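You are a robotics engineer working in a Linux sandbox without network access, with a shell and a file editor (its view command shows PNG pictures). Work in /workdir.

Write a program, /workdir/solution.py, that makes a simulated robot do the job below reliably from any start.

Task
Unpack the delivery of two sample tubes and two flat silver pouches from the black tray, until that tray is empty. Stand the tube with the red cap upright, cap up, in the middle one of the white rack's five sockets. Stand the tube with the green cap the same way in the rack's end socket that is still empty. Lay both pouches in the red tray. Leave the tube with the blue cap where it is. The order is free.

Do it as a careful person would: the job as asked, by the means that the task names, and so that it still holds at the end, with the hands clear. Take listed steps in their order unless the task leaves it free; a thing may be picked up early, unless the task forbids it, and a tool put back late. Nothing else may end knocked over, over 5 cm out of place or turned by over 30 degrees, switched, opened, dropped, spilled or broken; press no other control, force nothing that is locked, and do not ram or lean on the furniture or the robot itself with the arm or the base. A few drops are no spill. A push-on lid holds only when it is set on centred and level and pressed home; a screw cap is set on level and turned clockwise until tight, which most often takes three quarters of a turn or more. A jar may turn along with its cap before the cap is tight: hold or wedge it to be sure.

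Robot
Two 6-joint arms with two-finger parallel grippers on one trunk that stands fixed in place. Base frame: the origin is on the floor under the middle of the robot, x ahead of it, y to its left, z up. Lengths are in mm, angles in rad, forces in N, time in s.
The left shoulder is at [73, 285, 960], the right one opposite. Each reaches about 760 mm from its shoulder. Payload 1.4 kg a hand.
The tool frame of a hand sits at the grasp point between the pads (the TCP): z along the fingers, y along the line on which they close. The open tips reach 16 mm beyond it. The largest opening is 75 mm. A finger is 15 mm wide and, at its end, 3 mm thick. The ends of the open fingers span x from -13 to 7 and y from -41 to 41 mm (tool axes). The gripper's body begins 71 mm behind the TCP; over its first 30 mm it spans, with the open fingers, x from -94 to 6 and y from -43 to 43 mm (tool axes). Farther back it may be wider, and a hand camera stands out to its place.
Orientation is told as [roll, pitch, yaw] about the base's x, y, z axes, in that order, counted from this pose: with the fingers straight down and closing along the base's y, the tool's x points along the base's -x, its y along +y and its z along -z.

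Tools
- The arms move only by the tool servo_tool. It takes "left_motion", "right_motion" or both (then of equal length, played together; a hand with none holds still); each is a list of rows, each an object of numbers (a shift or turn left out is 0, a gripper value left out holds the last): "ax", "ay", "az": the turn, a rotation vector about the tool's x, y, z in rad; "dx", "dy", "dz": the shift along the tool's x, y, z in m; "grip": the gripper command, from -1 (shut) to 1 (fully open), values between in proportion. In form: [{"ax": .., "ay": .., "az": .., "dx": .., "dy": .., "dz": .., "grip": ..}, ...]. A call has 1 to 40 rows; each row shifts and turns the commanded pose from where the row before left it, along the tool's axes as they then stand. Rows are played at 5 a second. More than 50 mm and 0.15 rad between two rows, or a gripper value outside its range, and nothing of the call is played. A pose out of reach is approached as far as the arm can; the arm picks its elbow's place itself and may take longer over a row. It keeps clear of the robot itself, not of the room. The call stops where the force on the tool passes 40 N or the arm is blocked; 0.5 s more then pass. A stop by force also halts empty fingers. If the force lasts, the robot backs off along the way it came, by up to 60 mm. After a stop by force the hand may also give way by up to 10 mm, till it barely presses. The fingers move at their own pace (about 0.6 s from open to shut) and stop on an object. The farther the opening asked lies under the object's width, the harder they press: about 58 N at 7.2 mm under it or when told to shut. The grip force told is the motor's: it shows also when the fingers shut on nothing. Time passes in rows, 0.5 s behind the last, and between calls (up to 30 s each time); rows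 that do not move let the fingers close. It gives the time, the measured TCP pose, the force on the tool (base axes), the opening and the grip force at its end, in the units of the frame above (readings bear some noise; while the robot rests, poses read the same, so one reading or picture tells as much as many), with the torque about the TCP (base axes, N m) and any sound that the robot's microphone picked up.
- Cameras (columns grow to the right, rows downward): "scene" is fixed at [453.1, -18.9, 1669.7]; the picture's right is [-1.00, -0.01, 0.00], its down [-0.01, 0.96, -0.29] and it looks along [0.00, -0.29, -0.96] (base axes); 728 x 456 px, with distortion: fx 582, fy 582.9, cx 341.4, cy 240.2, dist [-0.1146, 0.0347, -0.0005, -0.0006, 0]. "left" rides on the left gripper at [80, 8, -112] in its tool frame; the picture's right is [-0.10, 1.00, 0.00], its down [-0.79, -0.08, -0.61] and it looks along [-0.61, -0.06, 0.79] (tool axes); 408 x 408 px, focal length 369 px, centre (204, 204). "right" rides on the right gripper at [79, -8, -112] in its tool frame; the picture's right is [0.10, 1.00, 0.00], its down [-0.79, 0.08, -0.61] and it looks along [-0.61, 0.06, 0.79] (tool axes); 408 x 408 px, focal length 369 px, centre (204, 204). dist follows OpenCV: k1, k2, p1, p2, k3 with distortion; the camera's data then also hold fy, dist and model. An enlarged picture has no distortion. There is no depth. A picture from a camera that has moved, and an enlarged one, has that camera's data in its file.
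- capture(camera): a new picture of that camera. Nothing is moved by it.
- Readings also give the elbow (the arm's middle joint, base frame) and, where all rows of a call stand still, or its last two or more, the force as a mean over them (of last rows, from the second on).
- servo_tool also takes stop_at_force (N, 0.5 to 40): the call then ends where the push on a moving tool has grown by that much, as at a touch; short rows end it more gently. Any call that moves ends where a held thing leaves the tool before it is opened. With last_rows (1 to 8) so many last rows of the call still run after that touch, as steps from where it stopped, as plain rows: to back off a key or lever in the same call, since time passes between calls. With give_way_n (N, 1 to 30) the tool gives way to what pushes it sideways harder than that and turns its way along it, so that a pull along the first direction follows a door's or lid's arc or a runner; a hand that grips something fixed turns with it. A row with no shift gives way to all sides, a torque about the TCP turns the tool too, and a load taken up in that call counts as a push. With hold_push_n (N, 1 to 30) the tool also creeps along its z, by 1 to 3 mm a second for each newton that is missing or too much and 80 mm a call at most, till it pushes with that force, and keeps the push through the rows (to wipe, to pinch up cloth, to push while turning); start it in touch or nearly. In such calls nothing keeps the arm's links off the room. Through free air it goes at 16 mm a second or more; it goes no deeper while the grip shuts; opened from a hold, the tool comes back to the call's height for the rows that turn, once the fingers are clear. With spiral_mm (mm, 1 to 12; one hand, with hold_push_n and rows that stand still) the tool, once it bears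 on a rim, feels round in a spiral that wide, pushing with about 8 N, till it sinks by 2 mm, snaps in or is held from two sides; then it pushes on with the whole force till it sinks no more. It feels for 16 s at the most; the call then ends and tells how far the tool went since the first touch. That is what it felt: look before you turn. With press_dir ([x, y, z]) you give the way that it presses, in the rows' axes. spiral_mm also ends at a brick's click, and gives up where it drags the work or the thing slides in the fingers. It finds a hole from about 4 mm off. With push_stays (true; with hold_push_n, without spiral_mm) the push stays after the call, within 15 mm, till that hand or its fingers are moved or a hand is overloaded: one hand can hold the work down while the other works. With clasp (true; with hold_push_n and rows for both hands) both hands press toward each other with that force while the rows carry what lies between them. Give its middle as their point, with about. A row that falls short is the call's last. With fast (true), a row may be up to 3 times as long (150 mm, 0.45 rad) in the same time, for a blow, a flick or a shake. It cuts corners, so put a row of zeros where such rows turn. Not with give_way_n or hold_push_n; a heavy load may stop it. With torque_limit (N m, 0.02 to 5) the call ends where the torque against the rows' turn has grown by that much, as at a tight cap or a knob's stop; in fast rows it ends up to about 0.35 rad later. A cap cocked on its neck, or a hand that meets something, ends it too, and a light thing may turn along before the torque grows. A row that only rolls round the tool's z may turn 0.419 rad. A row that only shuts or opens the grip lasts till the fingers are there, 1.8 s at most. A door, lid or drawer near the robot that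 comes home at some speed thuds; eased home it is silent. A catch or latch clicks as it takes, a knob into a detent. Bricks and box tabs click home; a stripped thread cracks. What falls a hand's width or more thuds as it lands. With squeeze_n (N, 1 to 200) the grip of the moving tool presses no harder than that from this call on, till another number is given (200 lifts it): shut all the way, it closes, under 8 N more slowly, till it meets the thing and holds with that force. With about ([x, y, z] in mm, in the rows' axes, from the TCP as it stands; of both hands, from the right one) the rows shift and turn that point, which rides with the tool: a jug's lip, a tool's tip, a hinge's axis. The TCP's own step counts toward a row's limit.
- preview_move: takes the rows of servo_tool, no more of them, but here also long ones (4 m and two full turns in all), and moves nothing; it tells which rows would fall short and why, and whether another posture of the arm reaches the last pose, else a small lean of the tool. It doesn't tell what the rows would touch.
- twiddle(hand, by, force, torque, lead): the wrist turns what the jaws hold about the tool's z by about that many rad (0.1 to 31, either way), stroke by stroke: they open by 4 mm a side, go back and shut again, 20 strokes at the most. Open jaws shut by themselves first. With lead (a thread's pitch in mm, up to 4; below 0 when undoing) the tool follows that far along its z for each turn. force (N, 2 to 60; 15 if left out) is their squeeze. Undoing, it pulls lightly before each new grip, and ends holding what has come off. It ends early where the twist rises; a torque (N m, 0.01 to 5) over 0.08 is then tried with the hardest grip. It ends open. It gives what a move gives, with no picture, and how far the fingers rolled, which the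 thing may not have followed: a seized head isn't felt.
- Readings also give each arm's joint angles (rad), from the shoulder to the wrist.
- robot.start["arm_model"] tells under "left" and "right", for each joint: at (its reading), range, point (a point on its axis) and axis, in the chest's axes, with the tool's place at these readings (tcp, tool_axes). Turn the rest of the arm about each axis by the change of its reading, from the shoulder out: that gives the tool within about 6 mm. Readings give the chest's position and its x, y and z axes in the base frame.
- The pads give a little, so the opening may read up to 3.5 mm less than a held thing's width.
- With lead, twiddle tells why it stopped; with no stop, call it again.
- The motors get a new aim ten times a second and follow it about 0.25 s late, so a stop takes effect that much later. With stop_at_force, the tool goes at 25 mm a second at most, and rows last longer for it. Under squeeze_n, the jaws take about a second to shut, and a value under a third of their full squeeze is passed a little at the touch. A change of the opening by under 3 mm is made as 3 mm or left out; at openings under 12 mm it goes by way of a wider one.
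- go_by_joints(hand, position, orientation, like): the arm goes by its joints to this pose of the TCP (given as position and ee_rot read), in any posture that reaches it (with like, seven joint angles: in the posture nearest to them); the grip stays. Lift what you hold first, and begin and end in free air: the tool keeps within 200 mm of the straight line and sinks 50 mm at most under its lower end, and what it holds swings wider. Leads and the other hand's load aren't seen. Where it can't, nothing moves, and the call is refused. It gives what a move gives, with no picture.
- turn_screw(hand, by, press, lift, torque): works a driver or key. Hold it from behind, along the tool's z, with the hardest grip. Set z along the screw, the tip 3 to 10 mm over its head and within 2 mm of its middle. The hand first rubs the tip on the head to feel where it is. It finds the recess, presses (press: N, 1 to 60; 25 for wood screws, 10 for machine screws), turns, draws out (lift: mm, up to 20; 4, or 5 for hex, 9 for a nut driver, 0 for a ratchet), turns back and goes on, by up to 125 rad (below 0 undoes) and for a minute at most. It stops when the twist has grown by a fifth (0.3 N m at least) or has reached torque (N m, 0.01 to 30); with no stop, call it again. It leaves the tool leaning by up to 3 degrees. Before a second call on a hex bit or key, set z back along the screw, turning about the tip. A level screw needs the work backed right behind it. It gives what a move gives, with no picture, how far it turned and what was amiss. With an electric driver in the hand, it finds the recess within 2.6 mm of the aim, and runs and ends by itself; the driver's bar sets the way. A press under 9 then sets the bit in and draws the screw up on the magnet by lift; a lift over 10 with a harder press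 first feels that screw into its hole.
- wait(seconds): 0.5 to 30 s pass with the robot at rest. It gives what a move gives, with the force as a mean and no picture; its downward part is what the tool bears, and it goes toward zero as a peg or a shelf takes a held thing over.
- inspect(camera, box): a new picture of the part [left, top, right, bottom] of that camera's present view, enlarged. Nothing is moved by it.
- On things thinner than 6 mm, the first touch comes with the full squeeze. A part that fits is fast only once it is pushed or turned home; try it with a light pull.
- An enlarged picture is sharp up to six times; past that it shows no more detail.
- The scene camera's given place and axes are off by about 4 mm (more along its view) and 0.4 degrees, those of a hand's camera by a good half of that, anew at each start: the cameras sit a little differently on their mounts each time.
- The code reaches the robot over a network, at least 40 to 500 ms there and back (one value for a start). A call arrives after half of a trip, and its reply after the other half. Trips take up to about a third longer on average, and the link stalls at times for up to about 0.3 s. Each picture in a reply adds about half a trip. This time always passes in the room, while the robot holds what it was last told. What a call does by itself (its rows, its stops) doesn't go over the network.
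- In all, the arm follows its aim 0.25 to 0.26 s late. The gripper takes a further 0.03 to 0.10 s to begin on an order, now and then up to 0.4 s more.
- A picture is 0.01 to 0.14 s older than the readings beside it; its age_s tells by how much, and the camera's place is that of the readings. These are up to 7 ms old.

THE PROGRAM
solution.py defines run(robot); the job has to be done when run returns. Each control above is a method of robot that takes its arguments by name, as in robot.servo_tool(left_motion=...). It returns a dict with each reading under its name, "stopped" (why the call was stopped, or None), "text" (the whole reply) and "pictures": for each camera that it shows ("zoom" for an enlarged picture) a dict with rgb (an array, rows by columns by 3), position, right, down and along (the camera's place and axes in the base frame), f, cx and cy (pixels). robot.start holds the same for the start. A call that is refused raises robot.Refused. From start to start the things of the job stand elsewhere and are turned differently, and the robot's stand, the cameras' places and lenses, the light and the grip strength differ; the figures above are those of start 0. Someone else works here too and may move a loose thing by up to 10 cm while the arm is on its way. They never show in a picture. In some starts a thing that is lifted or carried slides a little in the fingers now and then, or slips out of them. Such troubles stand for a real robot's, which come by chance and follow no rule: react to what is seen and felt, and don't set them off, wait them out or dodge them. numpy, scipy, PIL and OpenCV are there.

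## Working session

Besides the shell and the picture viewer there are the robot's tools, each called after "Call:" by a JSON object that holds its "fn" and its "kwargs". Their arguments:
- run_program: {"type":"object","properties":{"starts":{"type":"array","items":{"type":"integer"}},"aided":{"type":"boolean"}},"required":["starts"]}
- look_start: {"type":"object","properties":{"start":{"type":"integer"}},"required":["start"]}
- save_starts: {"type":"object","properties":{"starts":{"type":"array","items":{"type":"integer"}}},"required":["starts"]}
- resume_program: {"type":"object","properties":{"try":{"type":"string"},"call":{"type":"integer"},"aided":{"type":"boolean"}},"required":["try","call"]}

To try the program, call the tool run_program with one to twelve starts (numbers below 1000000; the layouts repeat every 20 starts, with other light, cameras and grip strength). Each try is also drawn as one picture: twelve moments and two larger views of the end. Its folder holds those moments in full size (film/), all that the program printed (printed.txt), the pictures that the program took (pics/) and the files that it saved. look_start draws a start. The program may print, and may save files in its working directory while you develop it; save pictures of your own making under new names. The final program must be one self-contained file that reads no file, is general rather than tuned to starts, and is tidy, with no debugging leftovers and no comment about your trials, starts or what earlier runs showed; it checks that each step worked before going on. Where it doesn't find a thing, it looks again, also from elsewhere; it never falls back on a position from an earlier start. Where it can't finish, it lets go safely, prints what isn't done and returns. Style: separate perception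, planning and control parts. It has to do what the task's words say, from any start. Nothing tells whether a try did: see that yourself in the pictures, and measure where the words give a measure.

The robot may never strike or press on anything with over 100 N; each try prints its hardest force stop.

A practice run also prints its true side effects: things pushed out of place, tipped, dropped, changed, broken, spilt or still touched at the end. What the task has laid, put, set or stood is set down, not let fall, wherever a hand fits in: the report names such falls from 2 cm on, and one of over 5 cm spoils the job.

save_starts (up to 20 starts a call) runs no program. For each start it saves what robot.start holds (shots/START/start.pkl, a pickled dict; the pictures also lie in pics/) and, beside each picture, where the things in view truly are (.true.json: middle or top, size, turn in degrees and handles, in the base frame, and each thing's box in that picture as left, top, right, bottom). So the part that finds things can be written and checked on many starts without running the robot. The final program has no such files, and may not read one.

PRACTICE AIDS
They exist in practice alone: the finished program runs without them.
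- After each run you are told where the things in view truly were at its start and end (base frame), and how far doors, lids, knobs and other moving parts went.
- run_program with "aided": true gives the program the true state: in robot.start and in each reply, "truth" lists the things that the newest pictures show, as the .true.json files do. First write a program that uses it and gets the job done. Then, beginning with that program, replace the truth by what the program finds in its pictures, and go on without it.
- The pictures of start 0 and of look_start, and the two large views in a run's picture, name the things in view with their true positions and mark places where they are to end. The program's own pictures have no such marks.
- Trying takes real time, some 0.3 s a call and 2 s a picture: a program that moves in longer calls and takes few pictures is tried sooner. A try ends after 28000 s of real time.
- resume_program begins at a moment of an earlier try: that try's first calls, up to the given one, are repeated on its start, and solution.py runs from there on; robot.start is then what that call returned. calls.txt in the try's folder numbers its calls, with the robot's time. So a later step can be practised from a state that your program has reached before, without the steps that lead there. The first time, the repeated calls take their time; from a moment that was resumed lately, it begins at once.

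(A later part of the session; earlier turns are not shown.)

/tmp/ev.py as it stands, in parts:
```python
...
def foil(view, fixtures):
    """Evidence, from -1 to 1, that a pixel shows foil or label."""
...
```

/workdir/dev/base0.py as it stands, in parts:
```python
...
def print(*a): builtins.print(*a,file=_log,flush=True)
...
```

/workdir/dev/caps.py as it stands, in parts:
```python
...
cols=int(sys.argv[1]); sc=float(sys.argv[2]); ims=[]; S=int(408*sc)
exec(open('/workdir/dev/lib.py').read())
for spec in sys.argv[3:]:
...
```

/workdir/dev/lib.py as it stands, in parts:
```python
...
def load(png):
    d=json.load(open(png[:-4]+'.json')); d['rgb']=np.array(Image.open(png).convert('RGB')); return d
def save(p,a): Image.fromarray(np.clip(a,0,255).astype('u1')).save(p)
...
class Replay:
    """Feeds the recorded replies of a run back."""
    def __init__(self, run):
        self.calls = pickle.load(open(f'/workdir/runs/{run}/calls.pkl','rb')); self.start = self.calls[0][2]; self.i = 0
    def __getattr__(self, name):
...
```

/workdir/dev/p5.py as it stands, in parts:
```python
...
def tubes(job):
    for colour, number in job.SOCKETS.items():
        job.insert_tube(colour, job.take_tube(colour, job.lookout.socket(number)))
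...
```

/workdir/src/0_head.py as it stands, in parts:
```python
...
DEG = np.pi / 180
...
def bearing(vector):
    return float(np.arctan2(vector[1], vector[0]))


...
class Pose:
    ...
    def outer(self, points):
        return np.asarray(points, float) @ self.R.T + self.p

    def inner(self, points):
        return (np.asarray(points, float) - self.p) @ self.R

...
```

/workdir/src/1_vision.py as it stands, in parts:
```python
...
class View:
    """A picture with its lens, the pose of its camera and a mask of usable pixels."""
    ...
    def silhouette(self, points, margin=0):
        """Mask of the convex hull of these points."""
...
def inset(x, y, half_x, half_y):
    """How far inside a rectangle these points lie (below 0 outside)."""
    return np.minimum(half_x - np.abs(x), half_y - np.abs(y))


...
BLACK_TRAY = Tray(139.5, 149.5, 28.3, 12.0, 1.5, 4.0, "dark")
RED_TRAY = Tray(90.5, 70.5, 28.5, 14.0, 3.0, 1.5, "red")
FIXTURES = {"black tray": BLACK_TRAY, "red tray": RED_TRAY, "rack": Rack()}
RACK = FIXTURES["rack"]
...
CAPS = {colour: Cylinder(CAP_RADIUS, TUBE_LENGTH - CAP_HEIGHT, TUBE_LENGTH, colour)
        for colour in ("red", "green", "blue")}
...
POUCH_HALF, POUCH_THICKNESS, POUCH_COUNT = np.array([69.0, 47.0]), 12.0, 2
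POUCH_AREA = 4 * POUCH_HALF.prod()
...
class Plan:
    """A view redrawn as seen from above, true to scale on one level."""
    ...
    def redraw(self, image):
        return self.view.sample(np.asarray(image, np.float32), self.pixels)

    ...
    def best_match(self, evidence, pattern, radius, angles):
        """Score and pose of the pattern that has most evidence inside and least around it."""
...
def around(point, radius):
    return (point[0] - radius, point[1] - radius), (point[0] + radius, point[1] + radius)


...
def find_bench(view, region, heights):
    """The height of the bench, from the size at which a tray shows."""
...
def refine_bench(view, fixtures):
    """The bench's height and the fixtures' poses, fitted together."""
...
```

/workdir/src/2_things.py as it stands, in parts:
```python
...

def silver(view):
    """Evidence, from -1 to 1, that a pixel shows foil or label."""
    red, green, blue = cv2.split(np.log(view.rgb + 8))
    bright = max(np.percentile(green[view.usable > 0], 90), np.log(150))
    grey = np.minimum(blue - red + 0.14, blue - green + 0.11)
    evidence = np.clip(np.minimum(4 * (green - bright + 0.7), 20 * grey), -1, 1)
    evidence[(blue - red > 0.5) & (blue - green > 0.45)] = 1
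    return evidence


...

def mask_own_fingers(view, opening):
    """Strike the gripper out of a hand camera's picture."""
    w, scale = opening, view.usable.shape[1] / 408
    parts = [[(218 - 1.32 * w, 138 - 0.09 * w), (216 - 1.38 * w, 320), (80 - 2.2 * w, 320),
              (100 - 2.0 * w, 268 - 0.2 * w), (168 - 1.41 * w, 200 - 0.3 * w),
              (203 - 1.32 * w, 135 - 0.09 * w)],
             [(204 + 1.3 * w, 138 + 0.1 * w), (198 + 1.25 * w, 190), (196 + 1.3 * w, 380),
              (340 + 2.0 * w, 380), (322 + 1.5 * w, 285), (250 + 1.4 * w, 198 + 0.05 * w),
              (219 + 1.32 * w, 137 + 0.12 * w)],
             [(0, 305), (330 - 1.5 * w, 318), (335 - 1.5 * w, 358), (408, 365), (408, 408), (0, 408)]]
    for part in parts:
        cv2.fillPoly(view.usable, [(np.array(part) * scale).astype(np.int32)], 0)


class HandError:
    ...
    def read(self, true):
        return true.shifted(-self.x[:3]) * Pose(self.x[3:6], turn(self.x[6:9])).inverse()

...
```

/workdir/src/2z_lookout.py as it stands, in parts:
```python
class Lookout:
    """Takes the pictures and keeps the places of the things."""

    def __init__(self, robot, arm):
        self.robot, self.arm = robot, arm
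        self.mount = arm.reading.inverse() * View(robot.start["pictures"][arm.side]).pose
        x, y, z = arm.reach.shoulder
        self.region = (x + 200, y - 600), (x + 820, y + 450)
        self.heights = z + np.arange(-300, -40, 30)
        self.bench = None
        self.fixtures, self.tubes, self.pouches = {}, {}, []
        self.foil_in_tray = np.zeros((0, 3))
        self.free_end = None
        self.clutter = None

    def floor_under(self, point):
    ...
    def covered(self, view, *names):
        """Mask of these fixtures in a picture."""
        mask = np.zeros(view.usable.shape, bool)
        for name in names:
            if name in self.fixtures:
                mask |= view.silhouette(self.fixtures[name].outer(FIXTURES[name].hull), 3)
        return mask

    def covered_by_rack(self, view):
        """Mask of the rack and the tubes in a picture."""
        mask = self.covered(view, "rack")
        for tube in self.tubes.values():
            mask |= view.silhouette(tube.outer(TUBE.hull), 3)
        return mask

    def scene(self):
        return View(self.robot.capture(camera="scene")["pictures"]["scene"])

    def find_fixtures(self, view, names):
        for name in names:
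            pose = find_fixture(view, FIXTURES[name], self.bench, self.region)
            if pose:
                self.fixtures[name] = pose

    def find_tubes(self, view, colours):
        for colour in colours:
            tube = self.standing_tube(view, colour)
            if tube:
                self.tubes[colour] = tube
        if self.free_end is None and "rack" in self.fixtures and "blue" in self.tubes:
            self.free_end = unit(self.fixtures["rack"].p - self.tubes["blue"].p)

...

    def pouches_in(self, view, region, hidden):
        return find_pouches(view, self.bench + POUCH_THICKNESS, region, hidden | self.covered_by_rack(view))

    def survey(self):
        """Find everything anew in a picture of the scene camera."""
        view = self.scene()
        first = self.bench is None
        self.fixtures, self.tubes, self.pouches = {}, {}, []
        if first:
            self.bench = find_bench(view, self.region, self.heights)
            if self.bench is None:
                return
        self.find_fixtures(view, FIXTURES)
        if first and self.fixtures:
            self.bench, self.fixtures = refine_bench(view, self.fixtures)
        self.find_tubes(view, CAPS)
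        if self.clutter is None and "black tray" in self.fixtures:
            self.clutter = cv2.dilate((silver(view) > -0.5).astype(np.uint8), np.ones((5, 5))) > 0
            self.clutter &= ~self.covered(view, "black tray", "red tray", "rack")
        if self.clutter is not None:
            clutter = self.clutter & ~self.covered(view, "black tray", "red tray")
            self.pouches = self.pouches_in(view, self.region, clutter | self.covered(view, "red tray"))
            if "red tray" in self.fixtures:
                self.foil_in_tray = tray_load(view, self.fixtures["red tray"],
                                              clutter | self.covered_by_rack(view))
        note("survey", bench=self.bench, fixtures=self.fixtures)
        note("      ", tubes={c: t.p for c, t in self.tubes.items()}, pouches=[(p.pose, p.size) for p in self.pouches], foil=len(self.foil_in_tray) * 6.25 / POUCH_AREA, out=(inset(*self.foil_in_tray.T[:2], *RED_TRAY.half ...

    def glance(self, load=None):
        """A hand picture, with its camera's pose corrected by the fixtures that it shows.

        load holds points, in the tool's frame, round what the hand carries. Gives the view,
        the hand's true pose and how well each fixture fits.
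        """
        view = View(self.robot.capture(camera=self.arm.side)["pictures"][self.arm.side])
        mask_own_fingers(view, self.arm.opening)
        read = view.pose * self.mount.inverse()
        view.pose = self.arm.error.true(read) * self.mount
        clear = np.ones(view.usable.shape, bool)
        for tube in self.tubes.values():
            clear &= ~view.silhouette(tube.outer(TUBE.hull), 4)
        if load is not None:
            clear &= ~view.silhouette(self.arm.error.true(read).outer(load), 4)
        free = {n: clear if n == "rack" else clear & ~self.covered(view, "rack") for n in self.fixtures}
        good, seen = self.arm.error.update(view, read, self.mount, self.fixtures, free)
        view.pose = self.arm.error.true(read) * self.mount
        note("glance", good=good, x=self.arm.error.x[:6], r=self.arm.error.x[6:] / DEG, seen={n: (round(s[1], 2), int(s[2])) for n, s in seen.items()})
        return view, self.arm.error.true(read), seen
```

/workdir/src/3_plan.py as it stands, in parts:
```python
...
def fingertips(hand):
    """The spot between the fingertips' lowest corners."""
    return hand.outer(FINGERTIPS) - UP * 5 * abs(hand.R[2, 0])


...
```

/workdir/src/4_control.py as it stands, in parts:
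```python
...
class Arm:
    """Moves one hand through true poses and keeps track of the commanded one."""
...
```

View /tmp/m.png

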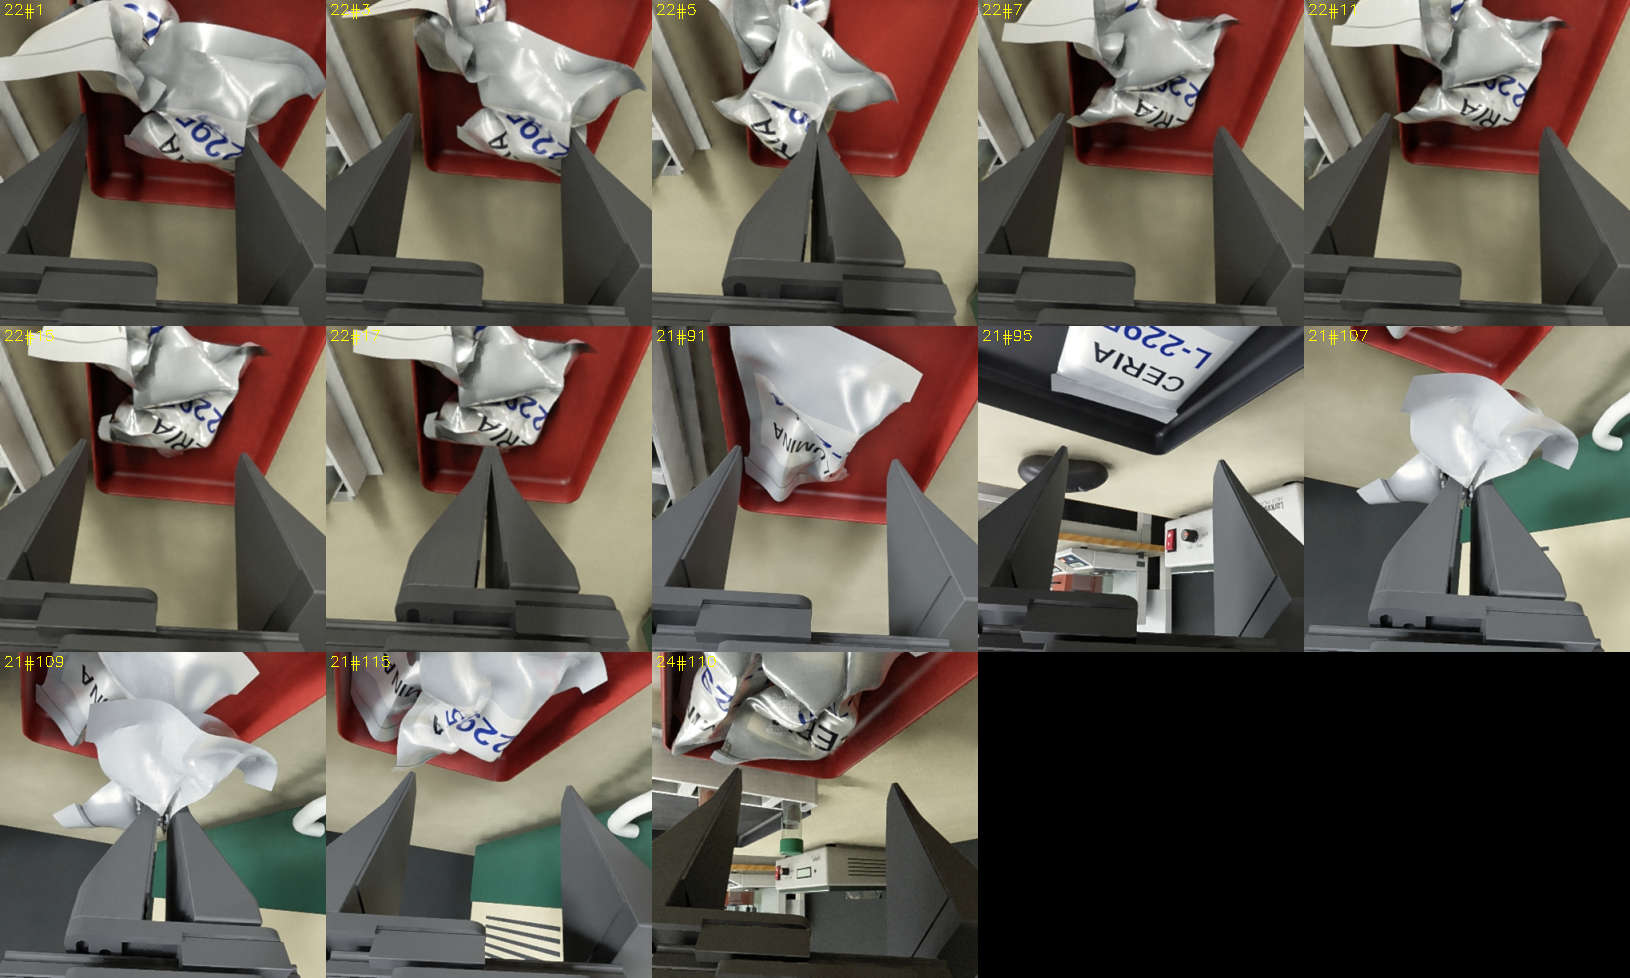

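```bash
cd /workdir; cp -r src /tmp/src_014; python3 - <<'E'
import re
p='src/2_things.py'; s=open(p).read()
a=s.index('def silver(view):'); b=s.index('def mask_own_fingers')
s=s[:a]+'''def foil(view, fixtures):
    """Evidence, from -1 to 1, that a pixel shows foil or label: lighter than its ground, and grey."""
    red, green, blue = cv2.split(np.log(view.rgb + 8))
    bright = max(np.percentile(green[view.usable > 0], 90), np.log(150))
    least = np.full_like(green, bright - 1.0)
    grey = 20 * np.minimum(blue - red + 0.14, blue - green + 0.11)
    for name, pose in fixtures.items():
        shape = FIXTURES[name]
        if shape is RACK:
            continue
        inside = view.silhouette(pose.outer(shape.rings[0] - 3 * shape.normals)) & (view.usable > 0)
        if inside.any():
            ground = np.percentile(green[inside], 55) if shape is BLACK_TRAY else bright - 2.0
            least[inside] = min(ground + 0.5, bright - 0.7)
            grey[inside] = 5 * (0.45 - np.abs(red - green)[inside])
    evidence = np.clip(np.minimum(4 * (green - least), grey), -1, 1)
    evidence[(blue - red > 0.5) & (blue - green > 0.45)] = 1
    return evidence


def changed(view, earlier):
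    """Mask of the pixels that differ from an earlier picture of the same camera."""
    step = np.abs(np.log(view.rgb + 8) - np.log(earlier.rgb + 8)).max(axis=2)
    return cv2.morphologyEx((step > 0.15).astype(np.uint8), cv2.MORPH_CLOSE, np.ones((7, 7))) > 0


def foil_plan(view, evidence, z, region):
    """A plan of the region, and the evidence for foil on it without specks and gaps."""
    plan = Plan(view, z, region, 2.5)
    evidence = np.where(plan.seen, plan.redraw(evidence), -1).astype(np.float32)
    evidence = cv2.morphologyEx(evidence, cv2.MORPH_CLOSE, np.ones((4, 4), np.uint8), anchor=(1, 1))
    return plan, cv2.morphologyEx(evidence, cv2.MORPH_OPEN, np.ones((5, 5), np.uint8))


def pouch_share(spots):
    """The share of a flat pouch's area that so many spots of a foil plan make up."""
    return len(spots) * 2.5 ** 2 / POUCH_AREA


@dataclass
class Pouch:
    """Its pose has x along its length; spots are the points where its foil shows."""
    pose: Pose
    spots: np.ndarray

    @property
    def flat(self):
        return pouch_share(self.spots) > 0.85

    @staticmethod
    def over(spots):
        length = np.linalg.eigh(np.cov(spots[:, :2].T))[1][:, 1]
        return Pouch(Pose.flat(*spots.mean(0), bearing(length)), spots)


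def pouch_pattern(x, y):
    depth = inset(x, y, *POUCH_HALF)
    return (depth > 0), (depth < -1) & (depth > -12)


def find_pouches(view, evidence, z, region):
    """The pouches, flat or folded, that lie on level z, likeliest first."""
    plan, evidence = foil_plan(view, evidence, z, region)
    pouches = []
    while len(pouches) < POUCH_COUNT and pouch_share(plan.points[evidence > 0]) > 0.15:
        _, pose = plan.best_match(evidence, pouch_pattern, 100, np.arange(-90, 90, 3) * DEG)
        local = pose.inner(plan.points)
        near = inset(local[..., 0], local[..., 1], *POUCH_HALF) > -5
        pouch = Pouch(pose, plan.points[near & (evidence > 0)])
        if pouch_share(pouch.spots) < 0.15:
            break
        pouches.append(pouch if pouch.flat else Pouch.over(pouch.spots))
        evidence[near] = -0.3
    return pouches


def tray_load(view, evidence, tray):
    """Spots of the foil in the red tray and of what reaches out from it."""
    plan, evidence = foil_plan(view, evidence, tray.p[2] + 22, around(tray.p, 220))
    local = tray.inner(plan.points)
    _, patches = cv2.connectedComponents((evidence > 0).astype(np.uint8))
    inside = inset(local[..., 0], local[..., 1], *RED_TRAY.half) > 8
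    return plan.points[np.isin(patches, patches[inside & (evidence > 0)])]


def foil_at_fingertips(view, evidence):
    """The greater share of foil in the patches just ahead of the open fingertips."""
    scale = view.usable.shape[1] / 408
    shares = []
    for u, v in ((112, 128), (304, 143)):
        patch = evidence[int((v - 16) * scale):int((v + 12) * scale),
                         int((u - 24) * scale):int((u + 24) * scale)]
        shares.append((patch > 0).mean())
    return max(shares)


'''+s[b:]
open(p,'w').write(s)

p='src/2z_lookout.py'; s=open(p).read()
s=s.replace('''        self.clutter = None
''','''        self.first_view = self.first_covered = None
        self.arrivals = 0
''')
a=s.index('    def pouches_in('); b=s.index('    def glance(')
s=s[:a]+'''    def find_foil(self, view):
        """Find the pouches. Off the trays, only what wasn't there at first may be one."""
        if self.first_view is None:
            self.first_view, self.first_covered = view, self.covered(view, *FIXTURES)
        corners = [pose.outer(FIXTURES[name].hull) for name, pose in self.fixtures.items()]
        nearby = view.silhouette(np.vstack(corners), 35)
        new = changed(view, self.first_view) & ~self.first_covered & nearby
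        allowed = (new | self.covered(view, "black tray", "red tray")) & ~self.covered_by_rack(view)
        evidence = np.where(allowed, foil(view, self.fixtures), -1)
        if "red tray" in self.fixtures:
            spots = tray_load(view, evidence, self.fixtures["red tray"])
            self.arrivals += pouch_share(spots) > pouch_share(self.foil_in_tray) + 0.08
            self.foil_in_tray = spots
            evidence[view.silhouette(spots, 3) | self.covered(view, "red tray")] = -1
        self.pouches = find_pouches(view, evidence, self.bench + POUCH_THICKNESS, self.region)

    def overhang(self):
        """The pouch that hangs out over the red tray's rim, if there is one."""
        spots = self.foil_in_tray
        if not len(spots) or "red tray" not in self.fixtures:
            return None
        local = self.fixtures["red tray"].inner(spots)
        outside = spots[inset(local[:, 0], local[:, 1], *RED_TRAY.half) < 0]
        if pouch_share(outside) < 0.1:
            return None
        return Pouch.over(spots[np.linalg.norm(spots - outside.mean(0), axis=1) < 95])

    def survey(self):
        """Find everything anew in a picture of the scene camera."""
        view = self.scene()
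        first = self.bench is None
        self.fixtures, self.tubes, self.pouches = {}, {}, []
        if first:
            self.bench = find_bench(view, self.region, self.heights)
            if self.bench is None:
                return
        self.find_fixtures(view, FIXTURES)
        if first and self.fixtures:
            self.bench, self.fixtures = refine_bench(view, self.fixtures)
        self.find_tubes(view, CAPS)
        if self.fixtures:
            self.find_foil(view)
        note("survey", bench=self.bench, fixtures=self.fixtures)
        note("      ", tubes={c: t.p for c, t in self.tubes.items()}, pouches=[(p.pose, pouch_share(p.spots)) for p in self.pouches], foil=pouch_share(self.foil_in_tray), out=pouch_share(self.foil_in_tray[inset(*self.fixtures["red tray"].inner(self.foil_in_tray).T[:2], *RED_TRAY.half) < 0]) if "red tray" in self.fixtures else None)

'''+s[b:]
open(p,'w').write(s)
E
cat > /tmp/t4.py <<'E'
exec(open('/workdir/dev/lib.py').read())
def note(*a,**k): pass
ims=[]
for run in sys.argv[1:]:
    run,*only=run.split(':')
    c=pickle.load(open(f'/workdir/runs/{run}/calls.pkl','rb')); r=Replay(run); lk=Lookout(r,Arm(r,'right'))
    idx=[k for k,x in enumerate(c) if x[0]=='capture' and x[1]['camera']=='scene']
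    for i in ([idx[0]]+[int(o) for o in only[0].split(',')] if only else [idx[0],idx[-1]]):
        v=View(c[i][2]['pictures']['scene']); lk.scene=lambda: v; lk.survey()
        b=lk.fixtures['black tray'].p; pl=Plan(v,lk.bench+12,((b[0]-200,b[1]-170),(b[0]+200,b[1]+480)),2)
        im=(pl.redraw(v.rgb)*1.2).clip(0,255).astype('u1').copy()
        def draw(spots,col):
            m=np.zeros(im.shape[:2],'u1')
            for p in spots: cv2.circle(m,(int((p[0]-pl.x[0,0])/2),int((p[1]-pl.y[0,0])/2)),1,1,-1)
            cv2.drawContours(im,cv2.findContours(m,cv2.RETR_EXTERNAL,cv2.CHAIN_APPROX_NONE)[0],-1,col,1)
        for p in lk.pouches+[o for o in [lk.overhang()] if o]:
            draw(p.spots,(0,255,0)); a,b2=[tuple(int(t) for t in ((q[0]-pl.x[0,0])/2,(q[1]-pl.y[0,0])/2)) for q in p.pose.outer([[-20,0,0],[20,0,0]])]; cv2.line(im,a,b2,(255,0,255),2)
        draw(lk.foil_in_tray,(0,255,255))
        im=im[::-1][:324,:200].copy(); cv2.putText(im,f'{run[-2:]}#{i} a{lk.arrivals}',(3,14),0,.45,(255,255,0))
        print(run,i,[(p.pose.p[:2].round(),round(pouch_share(p.spots),2)) for p in lk.pouches],round(pouch_share(lk.foil_in_tray),2))
        if i!=idx[0] or not only: ims.append(im)
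while len(ims)%9: ims.append(ims[0]*0)
save('/tmp/m.png',np.vstack([np.hstack(ims[i:i+9]) for i in range(0,len(ims),9)]))
E
python3 /tmp/t4.py 014_start22:71,100,123 014_start21:70,93,117 014_start20:68,122 014_start23:92,121 014_start24:82,112 014_start25:68 012_start3 009_start9 010_start10 008_start4 013_start1 013_start5 013_start6
```

```text
014_start22 3 [(array([ 418., -550.]), np.float64(1.04)), (array([ 548., -550.]), np.float64(1.02))] 0.0
014_start22 71 [(array([ 548., -548.]), np.float64(0.99)), (array([ 465., -453.]), np.float64(0.37))] 0.0
014_start22 100 [(array([ 492., -548.]), np.float64(0.89)), (array([ 457., -432.]), np.float64(0.35))] 0.0
014_start22 123 [] 0.22
014_start21 3 [(array([ 472., -503.]), np.float64(1.04)), (array([ 600., -503.]), np.float64(1.04))] 0.0
014_start21 70 [(array([ 600., -503.]), np.float64(1.05)), (array([ 517., -353.]), np.float64(0.9))] 0.0
014_start21 93 [(array([ 600., -503.]), np.float64(1.05))] 0.77
014_start21 117 [] 1.09
014_start20 3 [(array([ 600., -555.]), np.float64(1.06)), (array([ 470., -552.]), np.float64(1.06))] 0.0
014_start20 68 [(array([ 600., -555.]), np.float64(1.07))] 0.51
014_start20 122 [] 0.78
014_start23 3 [(array([ 460., -550.]), np.float64(1.04)), (array([ 588., -550.]), np.float64(1.01))] 0.02
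014_start23 92 [(array([ 588., -550.]), np.float64(1.01))] 0.65
014_start23 121 [] 1.15
014_start24 3 [(array([ 467., -563.]), np.float64(1.03)), (array([ 595., -563.]), np.float64(1.03))] 0.0
014_start24 82 [(array([ 595., -563.]), np.float64(1.04))] 0.52
014_start24 112 [] 0.97
014_start25 3 [(array([ 415., -545.]), np.float64(1.05)), (array([ 545., -548.]), np.float64(1.01))] 0.0
014_start25 68 [(array([ 545., -548.]), np.float64(1.02))] 0.51
012_start3 3 [(array([ 462., -552.]), np.float64(1.06)), (array([ 592., -555.]), np.float64(1.05))] 0.0
012_start3 98 [] 0.98
009_start9 3 [(array([ 470., -510.]), np.float64(1.05)), (array([ 600., -510.]), np.float64(1.04))] 0.0
009_start9 62 [(array([ 464., -522.]), np.float64(0.5))] 0.34
010_start10 2 [(array([ 420., -600.]), np.float64(1.04)), (array([ 548., -603.]), np.float64(0.99))] 0.0
010_start10 94 [(array([ 545., -602.]), np.float64(0.75)), (array([ 392., -587.]), np.float64(0.8))] 0.0
008_start4 3 [(array([ 472., -557.]), np.float64(1.04)), (array([ 600., -557.]), np.float64(1.02))] 0.0
008_start4 50 [(array([ 472., -557.]), np.float64(1.03)), (array([ 600., -557.]), np.float64(1.01))] 0.0
013_start1 3 [(array([ 475., -492.]), np.float64(1.03)), (array([ 602., -492.]), np.float64(1.02))] 0.0
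013_start1 3 [(array([ 475., -492.]), np.float64(1.03)), (array([ 602., -492.]), np.float64(1.02))] 0.0
013_start5 3 [(array([ 425., -550.]), np.float64(1.05)), (array([ 555., -550.]), np.float64(1.05))] 0.0
013_start5 3 [(array([ 425., -550.]), np.float64(1.05)), (array([ 555., -550.]), np.float64(1.05))] 0.0
013_start6 2 [(array([ 415., -600.]), np.float64(1.05)), (array([ 545., -600.]), np.float64(1.03))] 0.0
013_start6 2 [(array([ 415., -600.]), np.float64(1.05)), (array([ 545., -600.]), np.float64(1.03))] 0.0
```

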